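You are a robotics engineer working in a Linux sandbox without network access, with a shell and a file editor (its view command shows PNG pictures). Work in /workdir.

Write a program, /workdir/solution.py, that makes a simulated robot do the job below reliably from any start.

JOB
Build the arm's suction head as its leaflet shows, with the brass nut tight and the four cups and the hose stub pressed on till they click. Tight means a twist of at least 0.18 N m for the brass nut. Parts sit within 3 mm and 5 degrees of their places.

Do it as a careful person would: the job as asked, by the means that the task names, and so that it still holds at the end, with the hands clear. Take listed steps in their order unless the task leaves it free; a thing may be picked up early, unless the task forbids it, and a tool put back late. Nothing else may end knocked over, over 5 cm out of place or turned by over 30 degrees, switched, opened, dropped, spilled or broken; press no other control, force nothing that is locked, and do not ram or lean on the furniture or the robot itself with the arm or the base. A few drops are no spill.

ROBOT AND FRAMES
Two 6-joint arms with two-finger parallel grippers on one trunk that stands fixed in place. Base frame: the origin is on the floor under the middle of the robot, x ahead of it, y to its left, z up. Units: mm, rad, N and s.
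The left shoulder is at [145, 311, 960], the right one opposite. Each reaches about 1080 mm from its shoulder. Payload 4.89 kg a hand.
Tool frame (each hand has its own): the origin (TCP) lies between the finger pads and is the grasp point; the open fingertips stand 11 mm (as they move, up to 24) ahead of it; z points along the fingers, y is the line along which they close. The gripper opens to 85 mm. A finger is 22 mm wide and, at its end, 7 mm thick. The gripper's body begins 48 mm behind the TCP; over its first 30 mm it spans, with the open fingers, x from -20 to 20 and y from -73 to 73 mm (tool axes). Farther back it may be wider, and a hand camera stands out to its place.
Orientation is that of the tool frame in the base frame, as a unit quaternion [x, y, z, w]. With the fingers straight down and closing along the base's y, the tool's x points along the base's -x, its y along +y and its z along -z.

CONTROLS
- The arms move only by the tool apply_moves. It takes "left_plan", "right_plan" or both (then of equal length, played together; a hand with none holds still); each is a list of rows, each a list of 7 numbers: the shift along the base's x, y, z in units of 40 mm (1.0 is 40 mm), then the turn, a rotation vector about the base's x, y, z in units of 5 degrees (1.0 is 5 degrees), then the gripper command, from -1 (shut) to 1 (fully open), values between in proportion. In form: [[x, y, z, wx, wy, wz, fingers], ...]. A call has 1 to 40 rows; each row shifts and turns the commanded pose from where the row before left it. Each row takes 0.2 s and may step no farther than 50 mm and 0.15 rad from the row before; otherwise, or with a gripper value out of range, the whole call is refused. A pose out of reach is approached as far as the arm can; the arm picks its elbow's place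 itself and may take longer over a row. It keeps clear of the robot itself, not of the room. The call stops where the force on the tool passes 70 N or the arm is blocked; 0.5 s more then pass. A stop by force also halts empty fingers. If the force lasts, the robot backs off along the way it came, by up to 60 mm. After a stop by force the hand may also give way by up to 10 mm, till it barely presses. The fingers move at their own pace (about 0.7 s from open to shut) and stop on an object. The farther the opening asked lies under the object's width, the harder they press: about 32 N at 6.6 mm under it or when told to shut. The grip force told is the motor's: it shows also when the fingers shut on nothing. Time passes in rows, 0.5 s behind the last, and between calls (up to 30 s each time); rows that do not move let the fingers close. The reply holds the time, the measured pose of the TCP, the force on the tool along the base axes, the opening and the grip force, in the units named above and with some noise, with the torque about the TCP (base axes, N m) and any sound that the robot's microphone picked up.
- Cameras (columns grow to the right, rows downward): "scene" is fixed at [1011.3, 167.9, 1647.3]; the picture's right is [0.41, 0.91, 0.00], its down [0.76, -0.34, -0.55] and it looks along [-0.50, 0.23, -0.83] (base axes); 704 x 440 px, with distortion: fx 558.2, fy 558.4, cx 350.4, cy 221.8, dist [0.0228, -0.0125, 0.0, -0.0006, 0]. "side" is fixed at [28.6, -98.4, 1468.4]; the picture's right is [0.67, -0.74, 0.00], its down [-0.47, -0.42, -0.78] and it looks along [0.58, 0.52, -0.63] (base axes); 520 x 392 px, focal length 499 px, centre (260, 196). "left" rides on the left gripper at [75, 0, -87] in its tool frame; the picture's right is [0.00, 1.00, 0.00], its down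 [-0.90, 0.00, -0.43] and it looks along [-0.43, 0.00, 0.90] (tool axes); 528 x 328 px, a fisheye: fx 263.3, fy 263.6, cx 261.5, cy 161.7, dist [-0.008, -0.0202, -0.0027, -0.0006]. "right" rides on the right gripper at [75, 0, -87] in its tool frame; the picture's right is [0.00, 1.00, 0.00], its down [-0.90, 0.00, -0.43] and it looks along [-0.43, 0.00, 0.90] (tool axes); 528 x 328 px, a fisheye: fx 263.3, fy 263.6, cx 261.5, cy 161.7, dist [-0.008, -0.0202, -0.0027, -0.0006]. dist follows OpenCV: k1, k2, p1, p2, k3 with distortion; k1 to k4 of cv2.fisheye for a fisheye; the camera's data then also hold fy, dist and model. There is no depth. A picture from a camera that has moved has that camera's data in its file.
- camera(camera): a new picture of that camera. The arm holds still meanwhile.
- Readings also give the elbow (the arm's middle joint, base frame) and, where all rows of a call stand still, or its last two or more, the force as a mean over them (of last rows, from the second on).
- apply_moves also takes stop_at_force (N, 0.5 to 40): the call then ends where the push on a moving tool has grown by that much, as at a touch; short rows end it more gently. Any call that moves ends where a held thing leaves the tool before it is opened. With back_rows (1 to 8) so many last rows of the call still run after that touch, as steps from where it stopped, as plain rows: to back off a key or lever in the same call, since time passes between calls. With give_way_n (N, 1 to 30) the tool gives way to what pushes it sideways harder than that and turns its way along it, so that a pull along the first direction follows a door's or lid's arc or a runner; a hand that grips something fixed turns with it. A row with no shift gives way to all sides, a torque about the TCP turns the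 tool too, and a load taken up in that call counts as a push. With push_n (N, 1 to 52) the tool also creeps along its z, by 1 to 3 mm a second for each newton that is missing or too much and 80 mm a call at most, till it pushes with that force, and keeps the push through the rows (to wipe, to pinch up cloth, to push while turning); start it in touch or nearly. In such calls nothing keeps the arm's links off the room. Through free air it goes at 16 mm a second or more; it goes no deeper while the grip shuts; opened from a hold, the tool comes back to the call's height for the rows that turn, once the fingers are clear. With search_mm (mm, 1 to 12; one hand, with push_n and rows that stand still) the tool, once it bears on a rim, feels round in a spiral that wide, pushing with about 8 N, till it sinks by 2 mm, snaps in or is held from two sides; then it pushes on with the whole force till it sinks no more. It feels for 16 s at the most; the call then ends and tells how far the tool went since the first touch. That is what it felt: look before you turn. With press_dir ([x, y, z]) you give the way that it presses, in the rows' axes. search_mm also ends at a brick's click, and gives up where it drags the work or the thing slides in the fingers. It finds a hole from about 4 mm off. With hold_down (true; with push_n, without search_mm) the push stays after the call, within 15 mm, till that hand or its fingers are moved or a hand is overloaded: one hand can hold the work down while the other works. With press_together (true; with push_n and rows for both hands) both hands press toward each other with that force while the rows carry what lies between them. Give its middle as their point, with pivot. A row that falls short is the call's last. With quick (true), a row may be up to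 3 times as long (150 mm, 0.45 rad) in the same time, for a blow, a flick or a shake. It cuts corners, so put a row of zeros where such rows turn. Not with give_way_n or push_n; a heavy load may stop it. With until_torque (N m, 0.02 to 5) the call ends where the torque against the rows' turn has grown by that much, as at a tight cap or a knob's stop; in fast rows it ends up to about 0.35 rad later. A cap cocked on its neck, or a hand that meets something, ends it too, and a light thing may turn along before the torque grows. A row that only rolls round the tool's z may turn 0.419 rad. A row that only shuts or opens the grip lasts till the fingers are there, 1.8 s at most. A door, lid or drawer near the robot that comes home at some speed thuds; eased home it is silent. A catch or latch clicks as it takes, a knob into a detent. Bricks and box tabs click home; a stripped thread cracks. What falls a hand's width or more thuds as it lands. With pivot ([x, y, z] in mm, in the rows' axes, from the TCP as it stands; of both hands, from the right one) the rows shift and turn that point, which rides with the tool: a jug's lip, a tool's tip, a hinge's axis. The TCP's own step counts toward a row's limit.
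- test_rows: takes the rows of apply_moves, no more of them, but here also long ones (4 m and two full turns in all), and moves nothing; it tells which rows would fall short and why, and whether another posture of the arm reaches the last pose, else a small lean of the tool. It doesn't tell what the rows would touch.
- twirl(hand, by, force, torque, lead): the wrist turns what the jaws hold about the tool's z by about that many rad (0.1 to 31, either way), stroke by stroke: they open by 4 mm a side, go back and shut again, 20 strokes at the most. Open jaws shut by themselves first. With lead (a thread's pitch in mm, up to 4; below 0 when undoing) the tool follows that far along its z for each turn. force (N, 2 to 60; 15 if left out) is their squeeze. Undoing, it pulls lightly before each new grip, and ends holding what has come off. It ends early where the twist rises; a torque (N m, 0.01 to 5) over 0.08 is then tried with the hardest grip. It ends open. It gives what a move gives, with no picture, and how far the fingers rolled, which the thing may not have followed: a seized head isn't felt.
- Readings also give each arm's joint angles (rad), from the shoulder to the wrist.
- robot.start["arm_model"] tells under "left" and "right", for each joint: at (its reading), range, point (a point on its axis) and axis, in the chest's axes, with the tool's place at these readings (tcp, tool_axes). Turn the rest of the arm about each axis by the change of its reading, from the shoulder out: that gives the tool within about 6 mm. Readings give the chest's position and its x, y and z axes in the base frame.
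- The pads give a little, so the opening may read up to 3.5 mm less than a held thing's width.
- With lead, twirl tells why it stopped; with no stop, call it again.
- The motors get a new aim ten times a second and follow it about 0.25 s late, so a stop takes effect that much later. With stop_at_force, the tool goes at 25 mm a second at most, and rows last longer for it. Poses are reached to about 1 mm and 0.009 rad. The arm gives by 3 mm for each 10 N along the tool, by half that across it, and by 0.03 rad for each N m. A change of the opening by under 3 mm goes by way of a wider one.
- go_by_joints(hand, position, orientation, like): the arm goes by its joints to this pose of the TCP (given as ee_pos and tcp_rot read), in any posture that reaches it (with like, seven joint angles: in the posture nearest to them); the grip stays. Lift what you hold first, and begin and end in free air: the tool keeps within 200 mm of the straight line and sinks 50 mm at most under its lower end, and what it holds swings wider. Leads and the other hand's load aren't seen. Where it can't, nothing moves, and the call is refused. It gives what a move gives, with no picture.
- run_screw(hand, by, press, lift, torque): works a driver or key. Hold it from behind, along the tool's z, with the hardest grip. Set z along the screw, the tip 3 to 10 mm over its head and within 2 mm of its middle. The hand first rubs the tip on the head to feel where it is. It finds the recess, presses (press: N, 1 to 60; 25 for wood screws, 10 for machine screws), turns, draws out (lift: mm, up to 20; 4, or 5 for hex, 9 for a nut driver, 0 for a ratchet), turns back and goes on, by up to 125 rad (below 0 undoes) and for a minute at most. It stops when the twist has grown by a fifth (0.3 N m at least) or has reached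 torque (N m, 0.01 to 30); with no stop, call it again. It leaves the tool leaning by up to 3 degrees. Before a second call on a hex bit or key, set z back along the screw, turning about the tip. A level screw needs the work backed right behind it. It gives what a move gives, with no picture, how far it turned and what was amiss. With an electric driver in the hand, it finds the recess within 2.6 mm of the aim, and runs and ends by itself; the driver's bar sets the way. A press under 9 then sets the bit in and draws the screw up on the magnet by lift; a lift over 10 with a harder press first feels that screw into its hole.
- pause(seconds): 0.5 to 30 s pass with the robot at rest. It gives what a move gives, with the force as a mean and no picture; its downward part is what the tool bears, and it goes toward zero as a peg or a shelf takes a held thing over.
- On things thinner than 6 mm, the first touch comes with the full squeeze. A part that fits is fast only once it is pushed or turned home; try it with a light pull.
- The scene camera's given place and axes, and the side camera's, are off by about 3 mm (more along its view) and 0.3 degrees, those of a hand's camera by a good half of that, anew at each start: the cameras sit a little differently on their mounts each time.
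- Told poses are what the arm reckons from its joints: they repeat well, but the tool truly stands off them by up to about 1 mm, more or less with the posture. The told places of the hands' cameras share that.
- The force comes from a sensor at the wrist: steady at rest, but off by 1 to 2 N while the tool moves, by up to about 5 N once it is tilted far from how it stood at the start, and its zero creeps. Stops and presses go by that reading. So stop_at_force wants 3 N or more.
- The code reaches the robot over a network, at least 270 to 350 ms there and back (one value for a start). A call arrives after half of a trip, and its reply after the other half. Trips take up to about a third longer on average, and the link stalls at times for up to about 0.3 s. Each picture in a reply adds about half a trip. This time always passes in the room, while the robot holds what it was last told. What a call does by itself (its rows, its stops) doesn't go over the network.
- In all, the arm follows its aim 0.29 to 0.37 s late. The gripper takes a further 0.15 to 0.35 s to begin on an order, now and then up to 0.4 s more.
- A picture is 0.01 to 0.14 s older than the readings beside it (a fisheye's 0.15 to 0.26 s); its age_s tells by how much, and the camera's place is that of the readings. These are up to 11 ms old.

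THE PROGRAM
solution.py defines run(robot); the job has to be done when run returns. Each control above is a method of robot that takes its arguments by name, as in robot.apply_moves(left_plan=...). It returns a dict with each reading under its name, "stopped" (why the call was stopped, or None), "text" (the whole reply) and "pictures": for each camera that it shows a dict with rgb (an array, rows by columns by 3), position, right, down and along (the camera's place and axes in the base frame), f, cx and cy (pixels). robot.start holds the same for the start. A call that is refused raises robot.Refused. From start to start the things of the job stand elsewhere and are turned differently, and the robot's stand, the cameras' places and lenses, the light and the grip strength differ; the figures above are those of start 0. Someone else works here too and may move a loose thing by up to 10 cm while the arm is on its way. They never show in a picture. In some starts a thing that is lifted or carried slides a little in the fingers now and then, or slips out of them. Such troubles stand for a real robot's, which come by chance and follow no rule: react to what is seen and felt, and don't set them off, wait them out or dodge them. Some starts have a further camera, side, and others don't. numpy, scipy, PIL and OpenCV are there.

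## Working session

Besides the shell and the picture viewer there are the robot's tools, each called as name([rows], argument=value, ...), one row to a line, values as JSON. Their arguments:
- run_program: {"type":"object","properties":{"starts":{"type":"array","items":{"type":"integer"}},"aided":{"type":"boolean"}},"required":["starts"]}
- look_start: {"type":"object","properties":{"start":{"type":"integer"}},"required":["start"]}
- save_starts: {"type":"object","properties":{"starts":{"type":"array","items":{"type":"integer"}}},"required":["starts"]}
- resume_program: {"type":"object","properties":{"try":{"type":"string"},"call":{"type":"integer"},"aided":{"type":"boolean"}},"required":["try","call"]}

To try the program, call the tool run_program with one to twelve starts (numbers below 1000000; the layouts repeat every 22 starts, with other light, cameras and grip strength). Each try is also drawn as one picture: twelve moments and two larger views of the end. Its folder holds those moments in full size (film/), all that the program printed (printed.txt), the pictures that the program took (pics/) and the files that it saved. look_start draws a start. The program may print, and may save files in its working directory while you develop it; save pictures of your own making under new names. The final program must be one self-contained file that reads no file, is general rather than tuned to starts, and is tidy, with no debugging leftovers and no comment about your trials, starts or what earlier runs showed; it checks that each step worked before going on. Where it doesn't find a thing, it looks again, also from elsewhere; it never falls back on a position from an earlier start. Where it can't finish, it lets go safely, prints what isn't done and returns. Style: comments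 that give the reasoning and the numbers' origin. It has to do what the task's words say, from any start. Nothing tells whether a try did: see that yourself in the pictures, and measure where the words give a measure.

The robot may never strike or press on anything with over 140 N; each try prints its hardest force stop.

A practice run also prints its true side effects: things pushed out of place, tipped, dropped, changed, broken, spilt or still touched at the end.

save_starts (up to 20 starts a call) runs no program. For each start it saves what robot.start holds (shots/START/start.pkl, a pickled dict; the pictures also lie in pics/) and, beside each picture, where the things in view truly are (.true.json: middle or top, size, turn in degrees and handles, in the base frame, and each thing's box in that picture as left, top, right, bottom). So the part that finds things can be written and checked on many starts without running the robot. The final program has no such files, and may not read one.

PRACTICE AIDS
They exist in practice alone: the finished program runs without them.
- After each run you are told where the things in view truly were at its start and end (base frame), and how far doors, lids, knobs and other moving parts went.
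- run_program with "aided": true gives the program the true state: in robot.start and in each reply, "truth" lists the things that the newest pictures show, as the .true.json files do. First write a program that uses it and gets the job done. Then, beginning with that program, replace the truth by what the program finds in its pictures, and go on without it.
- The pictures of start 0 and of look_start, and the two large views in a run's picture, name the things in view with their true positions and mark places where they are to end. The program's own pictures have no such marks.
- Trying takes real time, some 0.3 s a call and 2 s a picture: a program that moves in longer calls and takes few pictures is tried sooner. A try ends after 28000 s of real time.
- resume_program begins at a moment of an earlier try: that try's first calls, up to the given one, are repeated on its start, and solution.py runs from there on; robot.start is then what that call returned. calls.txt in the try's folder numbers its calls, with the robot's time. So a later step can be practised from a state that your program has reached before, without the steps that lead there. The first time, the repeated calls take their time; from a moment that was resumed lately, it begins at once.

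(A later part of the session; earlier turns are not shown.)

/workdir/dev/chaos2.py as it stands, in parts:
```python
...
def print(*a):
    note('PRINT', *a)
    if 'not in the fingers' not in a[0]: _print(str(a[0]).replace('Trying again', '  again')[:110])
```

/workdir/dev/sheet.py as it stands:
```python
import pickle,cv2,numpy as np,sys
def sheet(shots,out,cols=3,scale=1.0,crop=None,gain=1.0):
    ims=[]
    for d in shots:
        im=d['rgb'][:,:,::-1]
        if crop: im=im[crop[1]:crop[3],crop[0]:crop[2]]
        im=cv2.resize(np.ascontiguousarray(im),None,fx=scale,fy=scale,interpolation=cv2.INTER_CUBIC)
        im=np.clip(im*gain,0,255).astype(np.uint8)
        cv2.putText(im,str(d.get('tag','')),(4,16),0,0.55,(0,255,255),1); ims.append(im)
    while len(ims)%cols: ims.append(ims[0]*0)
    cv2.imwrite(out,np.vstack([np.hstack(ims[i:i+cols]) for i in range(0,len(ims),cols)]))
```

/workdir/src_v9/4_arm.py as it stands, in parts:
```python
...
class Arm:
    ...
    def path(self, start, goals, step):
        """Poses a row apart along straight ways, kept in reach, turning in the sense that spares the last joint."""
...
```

run_program(starts=[63,64,65,66,67,68,69,70,71,72,73,74])

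```text
start 63: the program ran to its end; ended at 610 s after 323 calls; force stops 0; side effects: none; picture: runs/065_start63/film.png
truly, at the start (base frame, mm): head body middle [760.0, -79.0, 787.0], turned -42.0 degrees; impeller middle [564.0, 213.0, 754.0], turned -9.0 degrees; pleated filter middle [652.0, -233.0, 752.0], turned 80.0 degrees; seal ring middle [593.0, 41.0, 744.0], turned 16.0 degrees; filter cover middle [554.0, -137.0, 754.0], turned 62.0 degrees; nozzle cross middle [687.0, 160.0, 750.0], turned 65.0 degrees; light ring middle [893.0, -170.0, 745.0], turned 57.0 degrees; brass nut middle [849.0, 45.0, 747.0], turned -47.0 degrees; suction cup middle [786.0, 39.0, 754.0], turned -107.0 degrees; suction cup middle [661.0, -97.0, 754.0], turned -130.0 degrees; suction cup middle [698.0, -164.0, 754.0], turned -21.0 degrees; suction cup middle [643.0, -25.0, 754.0], turned -62.0 degrees; hose stub middle [827.0, 107.0, 764.0], turned 62.0 degrees; suction head leaflet middle [928.0, 207.0, 873.0], turned -45.0 degrees
truly, at the end (base frame, mm): head body middle [736.0, -72.0, 787.0], turned 179.0 degrees; impeller middle [750.0, -72.0, 764.0], turned -160.0 degrees; pleated filter middle [750.0, -71.0, 790.0], turned -56.0 degrees; seal ring middle [749.0, -72.0, 774.0], turned -118.0 degrees; filter cover middle [750.0, -72.0, 792.0], turned -76.0 degrees; nozzle cross middle [749.0, -72.0, 816.0], turned -91.0 degrees; light ring middle [749.0, -72.0, 819.0], turned -60.0 degrees; brass nut middle [749.0, -72.0, 833.0], turned -127.0 degrees; suction cup middle [750.0, -29.0, 828.0], turned -25.0 degrees; suction cup middle [706.0, -72.0, 828.0], turned -160.0 degrees; suction cup middle [749.0, -115.0, 828.0], turned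 31.0 degrees; suction cup middle [792.0, -73.0, 828.0], turned -154.0 degrees; hose stub middle [691.0, -71.0, 774.0], turned -14.0 degrees
Trying again: the seal ring is no longer where it was seen.
The suction head is built.

start 64: the program ran to its end; ended at 648 s after 322 calls; force stops 0; side effects: none; picture: runs/065_start64/film.png
truly, at the start (base frame, mm): head body middle [444.0, -177.0, 787.0], turned -166.0 degrees; impeller middle [413.0, 51.0, 754.0], turned 45.0 degrees; pleated filter middle [735.0, -187.0, 752.0], turned -140.0 degrees; seal ring middle [618.0, -42.0, 744.0], turned -54.0 degrees; filter cover middle [704.0, 91.0, 754.0], turned -112.0 degrees; nozzle cross middle [562.0, 212.0, 750.0], turned -71.0 degrees; light ring middle [684.0, -127.0, 745.0], turned -82.0 degrees; brass nut middle [785.0, 48.0, 747.0], turned -70.0 degrees; suction cup middle [508.0, 11.0, 754.0], turned -68.0 degrees; suction cup middle [855.0, -190.0, 754.0], turned 34.0 degrees; suction cup middle [630.0, -262.0, 754.0], turned -112.0 degrees; suction cup middle [775.0, -291.0, 754.0], turned -15.0 degrees; hose stub middle [848.0, -138.0, 764.0], turned 55.0 degrees
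truly, at the end (base frame, mm): head body middle [446.0, -166.0, 787.0], turned 144.0 degrees; impeller middle [457.0, -174.0, 764.0], turned 8.0 degrees; pleated filter middle [457.0, -174.0, 790.0], turned 168.0 degrees; seal ring middle [457.0, -174.0, 774.0], turned -104.0 degrees; filter cover middle [456.0, -174.0, 792.0], turned -180.0 degrees; nozzle cross middle [457.0, -174.0, 816.0], turned -126.0 degrees; light ring middle [457.0, -174.0, 820.0], turned -97.0 degrees; brass nut middle [457.0, -174.0, 833.0], turned -104.0 degrees; suction cup middle [482.0, -139.0, 828.0], turned 15.0 degrees; suction cup middle [432.0, -209.0, 828.0], turned 126.0 degrees; suction cup middle [492.0, -199.0, 828.0], turned -128.0 degrees; suction cup middle [422.0, -149.0, 828.0], turned -103.0 degrees; hose stub middle [410.0, -140.0, 774.0], turned 71.0 degrees
Trying again: the suction cup is no longer where it was seen.
The suction head is built.

start 65: the program ran to its end; ended at 637 s after 327 calls; force stops 0; side effects: none; picture: runs/065_start65/film.png
truly, at the start (base frame, mm): head body middle [748.0, 463.0, 787.0], turned 94.0 degrees; impeller middle [536.0, 302.0, 754.0], turned -79.0 degrees; pleated filter middle [812.0, 279.0, 752.0], turned -21.0 degrees; seal ring middle [460.0, 406.0, 744.0], turned -168.0 degrees; filter cover middle [390.0, 301.0, 754.0], turned 153.0 degrees; nozzle cross middle [472.0, 547.0, 750.0], turned 0.0 degrees; light ring middle [622.0, 306.0, 745.0], turned 77.0 degrees; brass nut middle [601.0, 216.0, 747.0], turned 3.0 degrees; suction cup middle [375.0, 534.0, 754.0], turned 26.0 degrees; suction cup middle [686.0, 319.0, 754.0], turned 54.0 degrees; suction cup middle [616.0, 399.0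, 754.0], turned 29.0 degrees; suction cup middle [668.0, 532.0, 754.0], turned -114.0 degrees; hose stub middle [591.0, 483.0, 764.0], turned -140.0 degrees; suction head leaflet middle [667.0, 716.0, 873.0], turned 0.0 degrees
truly, at the end (base frame, mm): head body middle [714.0, 401.0, 787.0], turned -122.0 degrees; impeller middle [722.0, 413.0, 764.0], turned 136.0 degrees; pleated filter middle [721.0, 413.0, 790.0], turned 120.0 degrees; seal ring middle [722.0, 413.0, 774.0], turned -22.0 degrees; filter cover middle [722.0, 413.0, 792.0], turned -33.0 degrees; nozzle cross middle [721.0, 412.0, 816.0], turned 147.0 degrees; light ring middle [721.0, 413.0, 819.0], turned -152.0 degrees; brass nut middle [721.0, 413.0, 833.0], turned 156.0 degrees; suction cup middle [757.0, 389.0, 828.0], turned -53.0 degrees; suction cup middle [698.0, 377.0, 828.0], turned 28.0 degrees; suction cup middle [745.0, 448.0, 828.0], turned 108.0 degrees; suction cup middle [685.0, 436.0, 828.0], turned 160.0 degrees; hose stub middle [691.0, 363.0, 774.0], turned -14.0 degrees; suction head leaflet middle [667.0, 716.0, 873.0], turned 0.0 degrees
Trying again: the nozzle cross is no longer where it was seen.
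The suction head is built.

start 66: the program ran to its end; ended at 583 s after 299 calls; force stops 0; side effects: none; picture: runs/065_start66/film.png
truly, at the start (base frame, mm): head body middle [522.0, 460.0, 787.0], turned 92.0 degrees; impeller middle [703.0, 461.0, 754.0], turned 33.0 degrees; pleated filter middle [791.0, 464.0, 752.0], turned -141.0 degrees; seal ring middle [413.0, 452.0, 744.0], turned 1.0 degrees; filter cover middle [685.0, 586.0, 754.0], turned 51.0 degrees; nozzle cross middle [316.0, 596.0, 750.0], turned -95.0 degrees; light ring middle [629.0, 352.0, 745.0], turned 165.0 degrees; brass nut middle [787.0, 375.0, 747.0], turned 80.0 degrees; suction cup middle [495.0, 351.0, 754.0], turned 9.0 degrees; suction cup middle [324.0, 381.0, 754.0], turned -80.0 degrees; suction cup middle [758.0, 593.0, 754.0], turned -58.0 degrees; suction cup middle [576.0, 577.0, 754.0], turned -73.0 degrees; hose stub middle [796.0, 663.0, 764.0], turned -29.0 degrees; suction head leaflet middle [541.0, 841.0, 873.0], turned 0.0 degrees
truly, at the end (base frame, mm): head body middle [525.0, 460.0, 787.0], turned 86.0 degrees; impeller middle [523.0, 446.0, 764.0], turned 45.0 degrees; pleated filter middle [523.0, 447.0, 790.0], turned -153.0 degrees; seal ring middle [524.0, 447.0, 774.0], turned -12.0 degrees; filter cover middle [524.0, 447.0, 792.0], turned 44.0 degrees; nozzle cross middle [524.0, 447.0, 816.0], turned -94.0 degrees; light ring middle [524.0, 447.0, 820.0], turned 146.0 degrees; brass nut middle [524.0, 447.0, 833.0], turned 84.0 degrees; suction cup middle [521.0, 404.0, 828.0], turned 58.0 degrees; suction cup middle [481.0, 450.0, 828.0], turned -93.0 degrees; suction cup middle [527.0, 490.0, 828.0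], turned 28.0 degrees; suction cup middle [567.0, 444.0, 828.0], turned -160.0 degrees; hose stub middle [528.0, 504.0, 774.0], turned 65.0 degrees
Trying again: the hose stub is no longer where it was seen.
The suction head is built.

start 67: the program ran to its end; ended at 618 s after 322 calls; force stops 0; side effects: none; picture: runs/065_start67/film.png
truly, at the start (base frame, mm): head body middle [933.0, -126.0, 787.0], turned 46.0 degrees; impeller middle [472.0, -15.0, 754.0], turned -138.0 degrees; pleated filter middle [636.0, -233.0, 752.0], turned 82.0 degrees; seal ring middle [720.0, -184.0, 744.0], turned 146.0 degrees; filter cover middle [705.0, 21.0, 754.0], turned -109.0 degrees; nozzle cross middle [665.0, 166.0, 750.0], turned -157.0 degrees; light ring middle [757.0, -273.0, 745.0], turned 120.0 degrees; brass nut middle [819.0, -184.0, 747.0], turned 118.0 degrees; suction cup middle [569.0, 6.0, 754.0], turned -53.0 degrees; suction cup middle [808.0, -355.0, 754.0], turned 162.0 degrees; suction cup middle [759.0, -74.0, 754.0], turned -10.0 degrees; suction cup middle [539.0, -153.0, 754.0], turned -12.0 degrees; hose stub middle [860.0, -2.0, 764.0], turned -67.0 degrees; yellow heat sink middle [891.0, -328.0, 748.0], turned -45.0 degrees; blue driver module middle [932.0, -369.0, 751.0], turned -45.0 degrees
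truly, at the end (base frame, mm): head body middle [624.0, -76.0, 787.0], turned 144.0 degrees; impeller middle [635.0, -84.0, 764.0], turned -39.0 degrees; pleated filter middle [635.0, -84.0, 790.0], turned 152.0 degrees; seal ring middle [634.0, -83.0, 774.0], turned -144.0 degrees; filter cover middle [634.0, -84.0, 792.0], turned -15.0 degrees; nozzle cross middle [635.0, -84.0, 816.0], turned -126.0 degrees; light ring middle [635.0, -84.0, 819.0], turned -156.0 degrees; brass nut middle [635.0, -84.0, 833.0], turned -161.0 degrees; suction cup middle [610.0, -119.0, 828.0], turned 39.0 degrees; suction cup middle [670.0, -109.0, 828.0], turned 74.0 degrees; suction cup middle [660.0, -49.0, 828.0], turned 74.0 degrees; suction cup middle [600.0, -59.0, 828.0], turned -24.0 degrees; hose stub middle [587.0, -50.0, 774.0], turned -12.0 degrees
The suction head is built.

start 68: the program ran to its end; ended at 638 s after 340 calls; force stops 0; side effects: none; picture: runs/065_start68/film.png
truly, at the start (base frame, mm): head body middle [793.0, -41.0, 787.0], turned 53.0 degrees; impeller middle [700.0, 63.0, 754.0], turned 48.0 degrees; pleated filter middle [929.0, -77.0, 752.0], turned 8.0 degrees; seal ring middle [441.0, -70.0, 744.0], turned 123.0 degrees; filter cover middle [709.0, 169.0, 754.0], turned 131.0 degrees; nozzle cross middle [555.0, 149.0, 750.0], turned 51.0 degrees; light ring middle [625.0, -209.0, 745.0], turned 89.0 degrees; brass nut middle [673.0, -65.0, 747.0], turned 111.0 degrees; suction cup middle [740.0, -197.0, 754.0], turned -27.0 degrees; suction cup middle [621.0, -26.0, 754.0], turned -152.0 degrees; suction cup middle [618.0, 213.0, 754.0], turned -165.0 degrees; suction cup middle [874.0, -211.0, 754.0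], turned 74.0 degrees; hose stub middle [765.0, 140.0, 764.0], turned 128.0 degrees; yellow heat sink middle [856.0, -293.0, 748.0], turned -45.0 degrees; blue driver module middle [897.0, -334.0, 751.0], turned -45.0 degrees; red heat sink middle [906.0, -242.0, 748.0], turned -45.0 degrees
truly, at the end (base frame, mm): head body middle [774.0, -57.0, 787.0], turned -162.0 degrees; impeller middle [787.0, -53.0, 764.0], turned 177.0 degrees; pleated filter middle [787.0, -53.0, 790.0], turned 102.0 degrees; seal ring middle [787.0, -53.0, 774.0], turned -54.0 degrees; filter cover middle [787.0, -52.0, 792.0], turned -88.0 degrees; nozzle cross middle [787.0, -52.0, 816.0], turned -162.0 degrees; light ring middle [787.0, -52.0, 820.0], turned 168.0 degrees; brass nut middle [787.0, -53.0, 833.0], turned -91.0 degrees; suction cup middle [828.0, -39.0, 828.0], turned 58.0 degrees; suction cup middle [800.0, -93.0, 828.0], turned 151.0 degrees; suction cup middle [746.0, -65.0, 828.0], turned -117.0 degrees; suction cup middle [774.0, -11.0, 828.0], turned -5.0 degrees; hose stub middle [732.0, -70.0, 774.0], turned -134.0 degrees
Trying again: the hose stub is no longer where it was seen.
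Trying again: the nozzle cross does not sit right.
Trying again: the suction cup has slid in the fingers.
Trying again: the suction cup has slid in the fingers.
The suction head is built.

start 69: the program ran to its end; ended at 625 s after 320 calls; force stops 0; side effects: none; picture: runs/065_start69/film.png
truly, at the start (base frame, mm): head body middle [791.0, -62.0, 787.0], turned 22.0 degrees; impeller middle [734.0, 48.0, 754.0], turned 83.0 degrees; pleated filter middle [800.0, 147.0, 752.0], turned 30.0 degrees; seal ring middle [568.0, 85.0, 744.0], turned -131.0 degrees; filter cover middle [520.0, -15.0, 754.0], turned 86.0 degrees; nozzle cross middle [676.0, 222.0, 750.0], turned -158.0 degrees; light ring middle [994.0, -4.0, 745.0], turned -126.0 degrees; brass nut middle [770.0, -222.0, 747.0], turned -127.0 degrees; suction cup middle [663.0, 20.0, 754.0], turned 147.0 degrees; suction cup middle [626.0, 130.0, 754.0], turned -70.0 degrees; suction cup middle [647.0, -188.0, 754.0], turned 29.0 degrees; suction cup middle [943.0, -87.0, 754.0], turned 150.0 degrees; hose stub middle [884.0, -134.0, 764.0], turned -24.0 degrees; yellow heat sink middle [891.0, -258.0, 748.0], turned -45.0 degrees; blue driver module middle [932.0, -299.0, 751.0], turned -45.0 degrees; suction head leaflet middle [959.0, 231.0, 873.0], turned -45.0 degrees
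truly, at the end (base frame, mm): head body middle [765.0, -71.0, 787.0], turned -180.0 degrees; impeller middle [779.0, -71.0, 764.0], turned -105.0 degrees; pleated filter middle [778.0, -71.0, 790.0], turned 121.0 degrees; seal ring middle [779.0, -71.0, 774.0], turned 86.0 degrees; filter cover middle [779.0, -71.0, 792.0], turned -135.0 degrees; nozzle cross middle [778.0, -71.0, 816.0], turned -90.0 degrees; light ring middle [778.0, -71.0, 819.0], turned 120.0 degrees; brass nut middle [778.0, -71.0, 833.0], turned 43.0 degrees; suction cup middle [821.0, -71.0, 828.0], turned 58.0 degrees; suction cup middle [778.0, -28.0, 828.0], turned -160.0 degrees; suction cup middle [778.0, -114.0, 828.0], turned 156.0 degrees; suction cup middle [735.0, -71.0, 828.0], turned -82.0 degrees; hose stub middle [720.0, -71.0, 774.0], turned -152.0 degrees
The suction head is built.

start 70: the program ran to its end; ended at 722 s after 354 calls; force stops 0; side effects: none; picture: runs/065_start70/film.png
truly, at the start (base frame, mm): head body middle [705.0, -122.0, 787.0], turned -28.0 degrees; impeller middle [537.0, -139.0, 754.0], turned 116.0 degrees; pleated filter middle [869.0, -191.0, 752.0], turned 25.0 degrees; seal ring middle [478.0, -23.0, 744.0], turned -50.0 degrees; filter cover middle [681.0, 34.0, 754.0], turned -14.0 degrees; nozzle cross middle [541.0, 116.0, 750.0], turned -46.0 degrees; light ring middle [798.0, 17.0, 745.0], turned 63.0 degrees; brass nut middle [708.0, -320.0, 747.0], turned -100.0 degrees; suction cup middle [765.0, -268.0, 754.0], turned 109.0 degrees; suction cup middle [957.0, -132.0, 754.0], turned -139.0 degrees; suction cup middle [586.0, -24.0, 754.0], turned -129.0 degrees; suction cup middle [640.0, 147.0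, 754.0], turned 136.0 degrees; hose stub middle [668.0, -271.0, 764.0], turned 1.0 degrees; suction head leaflet middle [889.0, 160.0, 873.0], turned -45.0 degrees; yellow heat sink middle [820.0, -328.0, 748.0], turned -45.0 degrees; blue driver module middle [861.0, -369.0, 751.0], turned -45.0 degrees
truly, at the end (base frame, mm): head body middle [682.0, -119.0, 787.0], turned -170.0 degrees; impeller middle [695.0, -117.0, 764.0], turned -13.0 degrees; pleated filter middle [694.0, -117.0, 790.0], turned -118.0 degrees; seal ring middle [695.0, -117.0, 774.0], turned 169.0 degrees; filter cover middle [695.0, -117.0, 792.0], turned -157.0 degrees; nozzle cross middle [695.0, -117.0, 816.0], turned -171.0 degrees; light ring middle [695.0, -118.0, 819.0], turned -80.0 degrees; brass nut middle [695.0, -117.0, 833.0], turned 138.0 degrees; suction cup middle [688.0, -75.0, 828.0], turned 22.0 degrees; suction cup middle [702.0, -160.0, 828.0], turned -100.0 degrees; suction cup middle [737.0, -110.0, 828.0], turned -97.0 degrees; suction cup middle [652.0, -124.0, 828.0], turned -170.0 degrees; hose stub middle [638.0, -127.0, 774.0], turned -110.0 degrees
Trying again: the right arm was stopped in row 7 (right hand): the held thing left the tool; the commanded pose is now the measured one.
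Trying again: the nozzle cross has slid in the fingers.
Trying again: the nozzle cross sticks 5 mm above its seat.
The suction head is built.

start 71: the program ran to its end; ended at 714 s after 344 calls; force stops 0; side effects: none; picture: runs/065_start71/film.png
truly, at the start (base frame, mm): head body middle [848.0, 12.0, 787.0], turned -86.0 degrees; impeller middle [775.0, 168.0, 754.0], turned -73.0 degrees; pleated filter middle [900.0, 121.0, 752.0], turned -128.0 degrees; seal ring middle [528.0, 167.0, 744.0], turned 26.0 degrees; filter cover middle [713.0, -56.0, 754.0], turned 96.0 degrees; nozzle cross middle [671.0, 295.0, 750.0], turned 40.0 degrees; light ring middle [611.0, -27.0, 745.0], turned 83.0 degrees; brass nut middle [892.0, -97.0, 747.0], turned -59.0 degrees; suction cup middle [793.0, -97.0, 754.0], turned -94.0 degrees; suction cup middle [629.0, 59.0, 754.0], turned -153.0 degrees; suction cup middle [624.0, 166.0, 754.0], turned -32.0 degrees; suction cup middle [808.0, 232.0, 754.0], turned 13.0 degrees; hose stub middle [967.0, -17.0, 764.0], turned 135.0 degrees; suction head leaflet middle [959.0, 302.0, 873.0], turned -45.0 degrees
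truly, at the end (base frame, mm): head body middle [755.0, 37.0, 787.0], turned -124.0 degrees; impeller middle [762.0, 48.0, 764.0], turned -138.0 degrees; pleated filter middle [762.0, 48.0, 790.0], turned -179.0 degrees; seal ring middle [762.0, 48.0, 774.0], turned 12.0 degrees; filter cover middle [762.0, 48.0, 792.0], turned 46.0 degrees; nozzle cross middle [762.0, 48.0, 816.0], turned -34.0 degrees; light ring middle [762.0, 49.0, 819.0], turned 26.0 degrees; brass nut middle [762.0, 48.0, 833.0], turned -148.0 degrees; suction cup middle [798.0, 24.0, 828.0], turned 172.0 degrees; suction cup middle [727.0, 73.0, 828.0], turned 121.0 degrees; suction cup middle [786.0, 84.0, 828.0], turned 8.0 degrees; suction cup middle [738.0, 13.0, 828.0], turned 69.0 degrees; hose stub middle [729.0, 0.0, 774.0], turned 86.0 degrees
The suction head is built.

start 72: the program ran to its end; ended at 714 s after 360 calls; force stops 0; side effects: none; picture: runs/065_start72/film.png
truly, at the start (base frame, mm): head body middle [825.0, -64.0, 787.0], turned -45.0 degrees; impeller middle [876.0, -253.0, 754.0], turned -18.0 degrees; pleated filter middle [971.0, -39.0, 752.0], turned 178.0 degrees; seal ring middle [527.0, -101.0, 744.0], turned 130.0 degrees; filter cover middle [708.0, -24.0, 754.0], turned 111.0 degrees; nozzle cross middle [763.0, 134.0, 750.0], turned -42.0 degrees; light ring middle [786.0, -178.0, 745.0], turned -135.0 degrees; brass nut middle [607.0, -154.0, 747.0], turned -88.0 degrees; suction cup middle [949.0, -110.0, 754.0], turned 141.0 degrees; suction cup middle [628.0, 14.0, 754.0], turned -95.0 degrees; suction cup middle [889.0, 35.0, 754.0], turned 132.0 degrees; suction cup middle [852.0, 79.0, 754.0], turned -6.0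 degrees; hose stub middle [907.0, -179.0, 764.0], turned 159.0 degrees; yellow heat sink middle [926.0, -293.0, 748.0], turned -45.0 degrees
truly, at the end (base frame, mm): head body middle [776.0, -93.0, 787.0], turned -163.0 degrees; impeller middle [789.0, -89.0, 764.0], turned -130.0 degrees; pleated filter middle [789.0, -89.0, 790.0], turned 120.0 degrees; seal ring middle [789.0, -90.0, 774.0], turned 2.0 degrees; filter cover middle [789.0, -90.0, 792.0], turned -9.0 degrees; nozzle cross middle [789.0, -89.0, 816.0], turned -165.0 degrees; light ring middle [788.0, -89.0, 819.0], turned 105.0 degrees; brass nut middle [789.0, -89.0, 833.0], turned 159.0 degrees; suction cup middle [747.0, -100.0, 828.0], turned 6.0 degrees; suction cup middle [831.0, -78.0, 828.0], turned -43.0 degrees; suction cup middle [800.0, -131.0, 828.0], turned 169.0 degrees; suction cup middle [778.0, -48.0, 828.0], turned -59.0 degrees; hose stub middle [733.0, -106.0, 774.0], turned 47.0 degrees
The suction head is built.

start 73: the program ran to its end; ended at 609 s after 309 calls; force stops 0; side effects: none; picture: runs/065_start73/film.png
truly, at the start (base frame, mm): head body middle [661.0, 449.0, 787.0], turned -138.0 degrees; impeller middle [633.0, 176.0, 754.0], turned -34.0 degrees; pleated filter middle [867.0, 431.0, 752.0], turned -82.0 degrees; seal ring middle [656.0, 255.0, 744.0], turned 84.0 degrees; filter cover middle [420.0, 219.0, 754.0], turned 0.0 degrees; nozzle cross middle [475.0, 521.0, 750.0], turned -15.0 degrees; light ring middle [827.0, 351.0, 745.0], turned 15.0 degrees; brass nut middle [546.0, 360.0, 747.0], turned 47.0 degrees; suction cup middle [803.0, 460.0, 754.0], turned -170.0 degrees; suction cup middle [405.0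, 412.0, 754.0], turned 129.0 degrees; suction cup middle [585.0, 296.0, 754.0], turned 6.0 degrees; suction cup middle [642.0, 317.0, 754.0], turned 178.0 degrees; hose stub middle [723.0, 283.0, 764.0], turned 19.0 degrees; suction head leaflet middle [614.0, 699.0, 873.0], turned 0.0 degrees
truly, at the end (base frame, mm): head body middle [680.0, 446.0, 787.0], turned -73.0 degrees; impeller middle [675.0, 459.0, 764.0], turned 57.0 degrees; pleated filter middle [675.0, 459.0, 790.0], turned -13.0 degrees; seal ring middle [676.0, 459.0, 774.0], turned 137.0 degrees; filter cover middle [676.0, 458.0, 792.0], turned 61.0 degrees; nozzle cross middle [676.0, 459.0, 816.0], turned 17.0 degrees; light ring middle [675.0, 458.0, 819.0], turned 108.0 degrees; brass nut middle [676.0, 459.0, 833.0], turned 131.0 degrees; suction cup middle [717.0, 471.0, 828.0], turned -93.0 degrees; suction cup middle [663.0, 500.0, 828.0], turned 154.0 degrees; suction cup middle [635.0, 446.0, 828.0], turned -44.0 degrees; suction cup middle [688.0, 417.0, 828.0], turned 90.0 degrees; hose stub middle [692.0, 403.0, 774.0], turned 178.0 degrees; suction head leaflet middle [614.0, 699.0, 873.0], turned 0.0 degrees
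Trying again: the nozzle cross sticks 4 mm above its seat.
The suction head is built.

start 74: the program ran to its end; ended at 557 s after 289 calls; force stops 0; side effects: none; picture: runs/065_start74/film.png
truly, at the start (base frame, mm): head body middle [631.0, -285.0, 787.0], turned -87.0 degrees; impeller middle [731.0, -418.0, 754.0], turned -52.0 degrees; pleated filter middle [657.0, -39.0, 752.0], turned -87.0 degrees; seal ring middle [450.0, -63.0, 744.0], turned -145.0 degrees; filter cover middle [550.0, -5.0, 754.0], turned 117.0 degrees; nozzle cross middle [637.0, 85.0, 750.0], turned -43.0 degrees; light ring middle [854.0, -110.0, 745.0], turned 148.0 degrees; brass nut middle [786.0, -134.0, 747.0], turned 36.0 degrees; suction cup middle [721.0, -85.0, 754.0], turned -112.0 degrees; suction cup middle [593.0, -119.0, 754.0], turned -139.0 degrees; suction cup middle [644.0, -125.0, 754.0], turned 119.0 degrees; suction cup middle [469.0, -250.0, 754.0], turned 93.0 degrees; hose stub middle [955.0, -198.0, 764.0], turned 109.0 degrees; suction head leaflet middle [840.0, 136.0, 873.0], turned -48.0 degrees; yellow heat sink middle [820.0, -399.0, 748.0], turned -45.0 degrees; blue driver module middle [861.0, -440.0, 751.0], turned -45.0 degrees
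truly, at the end (base frame, mm): head body middle [615.0, -268.0, 787.0], turned 165.0 degrees; impeller middle [629.0, -272.0, 764.0], turned -97.0 degrees; pleated filter middle [629.0, -272.0, 790.0], turned 168.0 degrees; seal ring middle [628.0, -272.0, 774.0], turned 112.0 degrees; filter cover middle [629.0, -272.0, 792.0], turned 33.0 degrees; nozzle cross middle [628.0, -272.0, 816.0], turned 167.0 degrees; light ring middle [628.0, -272.0, 819.0], turned 76.0 degrees; brass nut middle [628.0, -272.0, 833.0], turned -55.0 degrees; suction cup middle [587.0, -262.0, 828.0], turned 160.0 degrees; suction cup middle [670.0, -282.0, 828.0], turned -109.0 degrees; suction cup middle [639.0, -230.0, 828.0], turned -134.0 degrees; suction cup middle [618.0, -314.0, 828.0], turned 57.0 degrees; hose stub middle [572.0, -257.0, 774.0], turned 42.0 degrees
The suction head is built.
```

```bash
cd /workdir; cat > dev/strip.py <<'EOF'
import sys,glob,numpy as np,json
from PIL import Image
sys.path.insert(0,'dev')
from sheet import sheet
def shots(run):
    fs=sorted(glob.glob(f'runs/{run}/pics/*.png')); fs=[f for f in fs if '/000_' not in f]
    cams=[l.split() for l in open(f'runs/{run}/calls.txt') if 'camera' in l]
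    return [(int(c[0]),float(c[1]),f) for f,c in zip(fs,cams)]
if __name__=='__main__':
    S=[]
    for a in sys.argv[1:]:
        run,lo,hi=a.split(':')
        S+=[dict(rgb=np.array(Image.open(f).convert('RGB')),tag=f'{run[-2:]} #{n} z{json.load(open(f[:-4]+".json"))["position"][2]:.0f}') for n,t,f in shots(run) if int(lo)<=n<=int(hi) and 'scene' not in f]
    print(len(S)); sheet(S,'dev/a.png',cols=6,scale=0.8,crop=(110,40,420,300))
EOF
python dev/strip.py 065_start73:98:142 065_start68:135:175
```

```text
29
```

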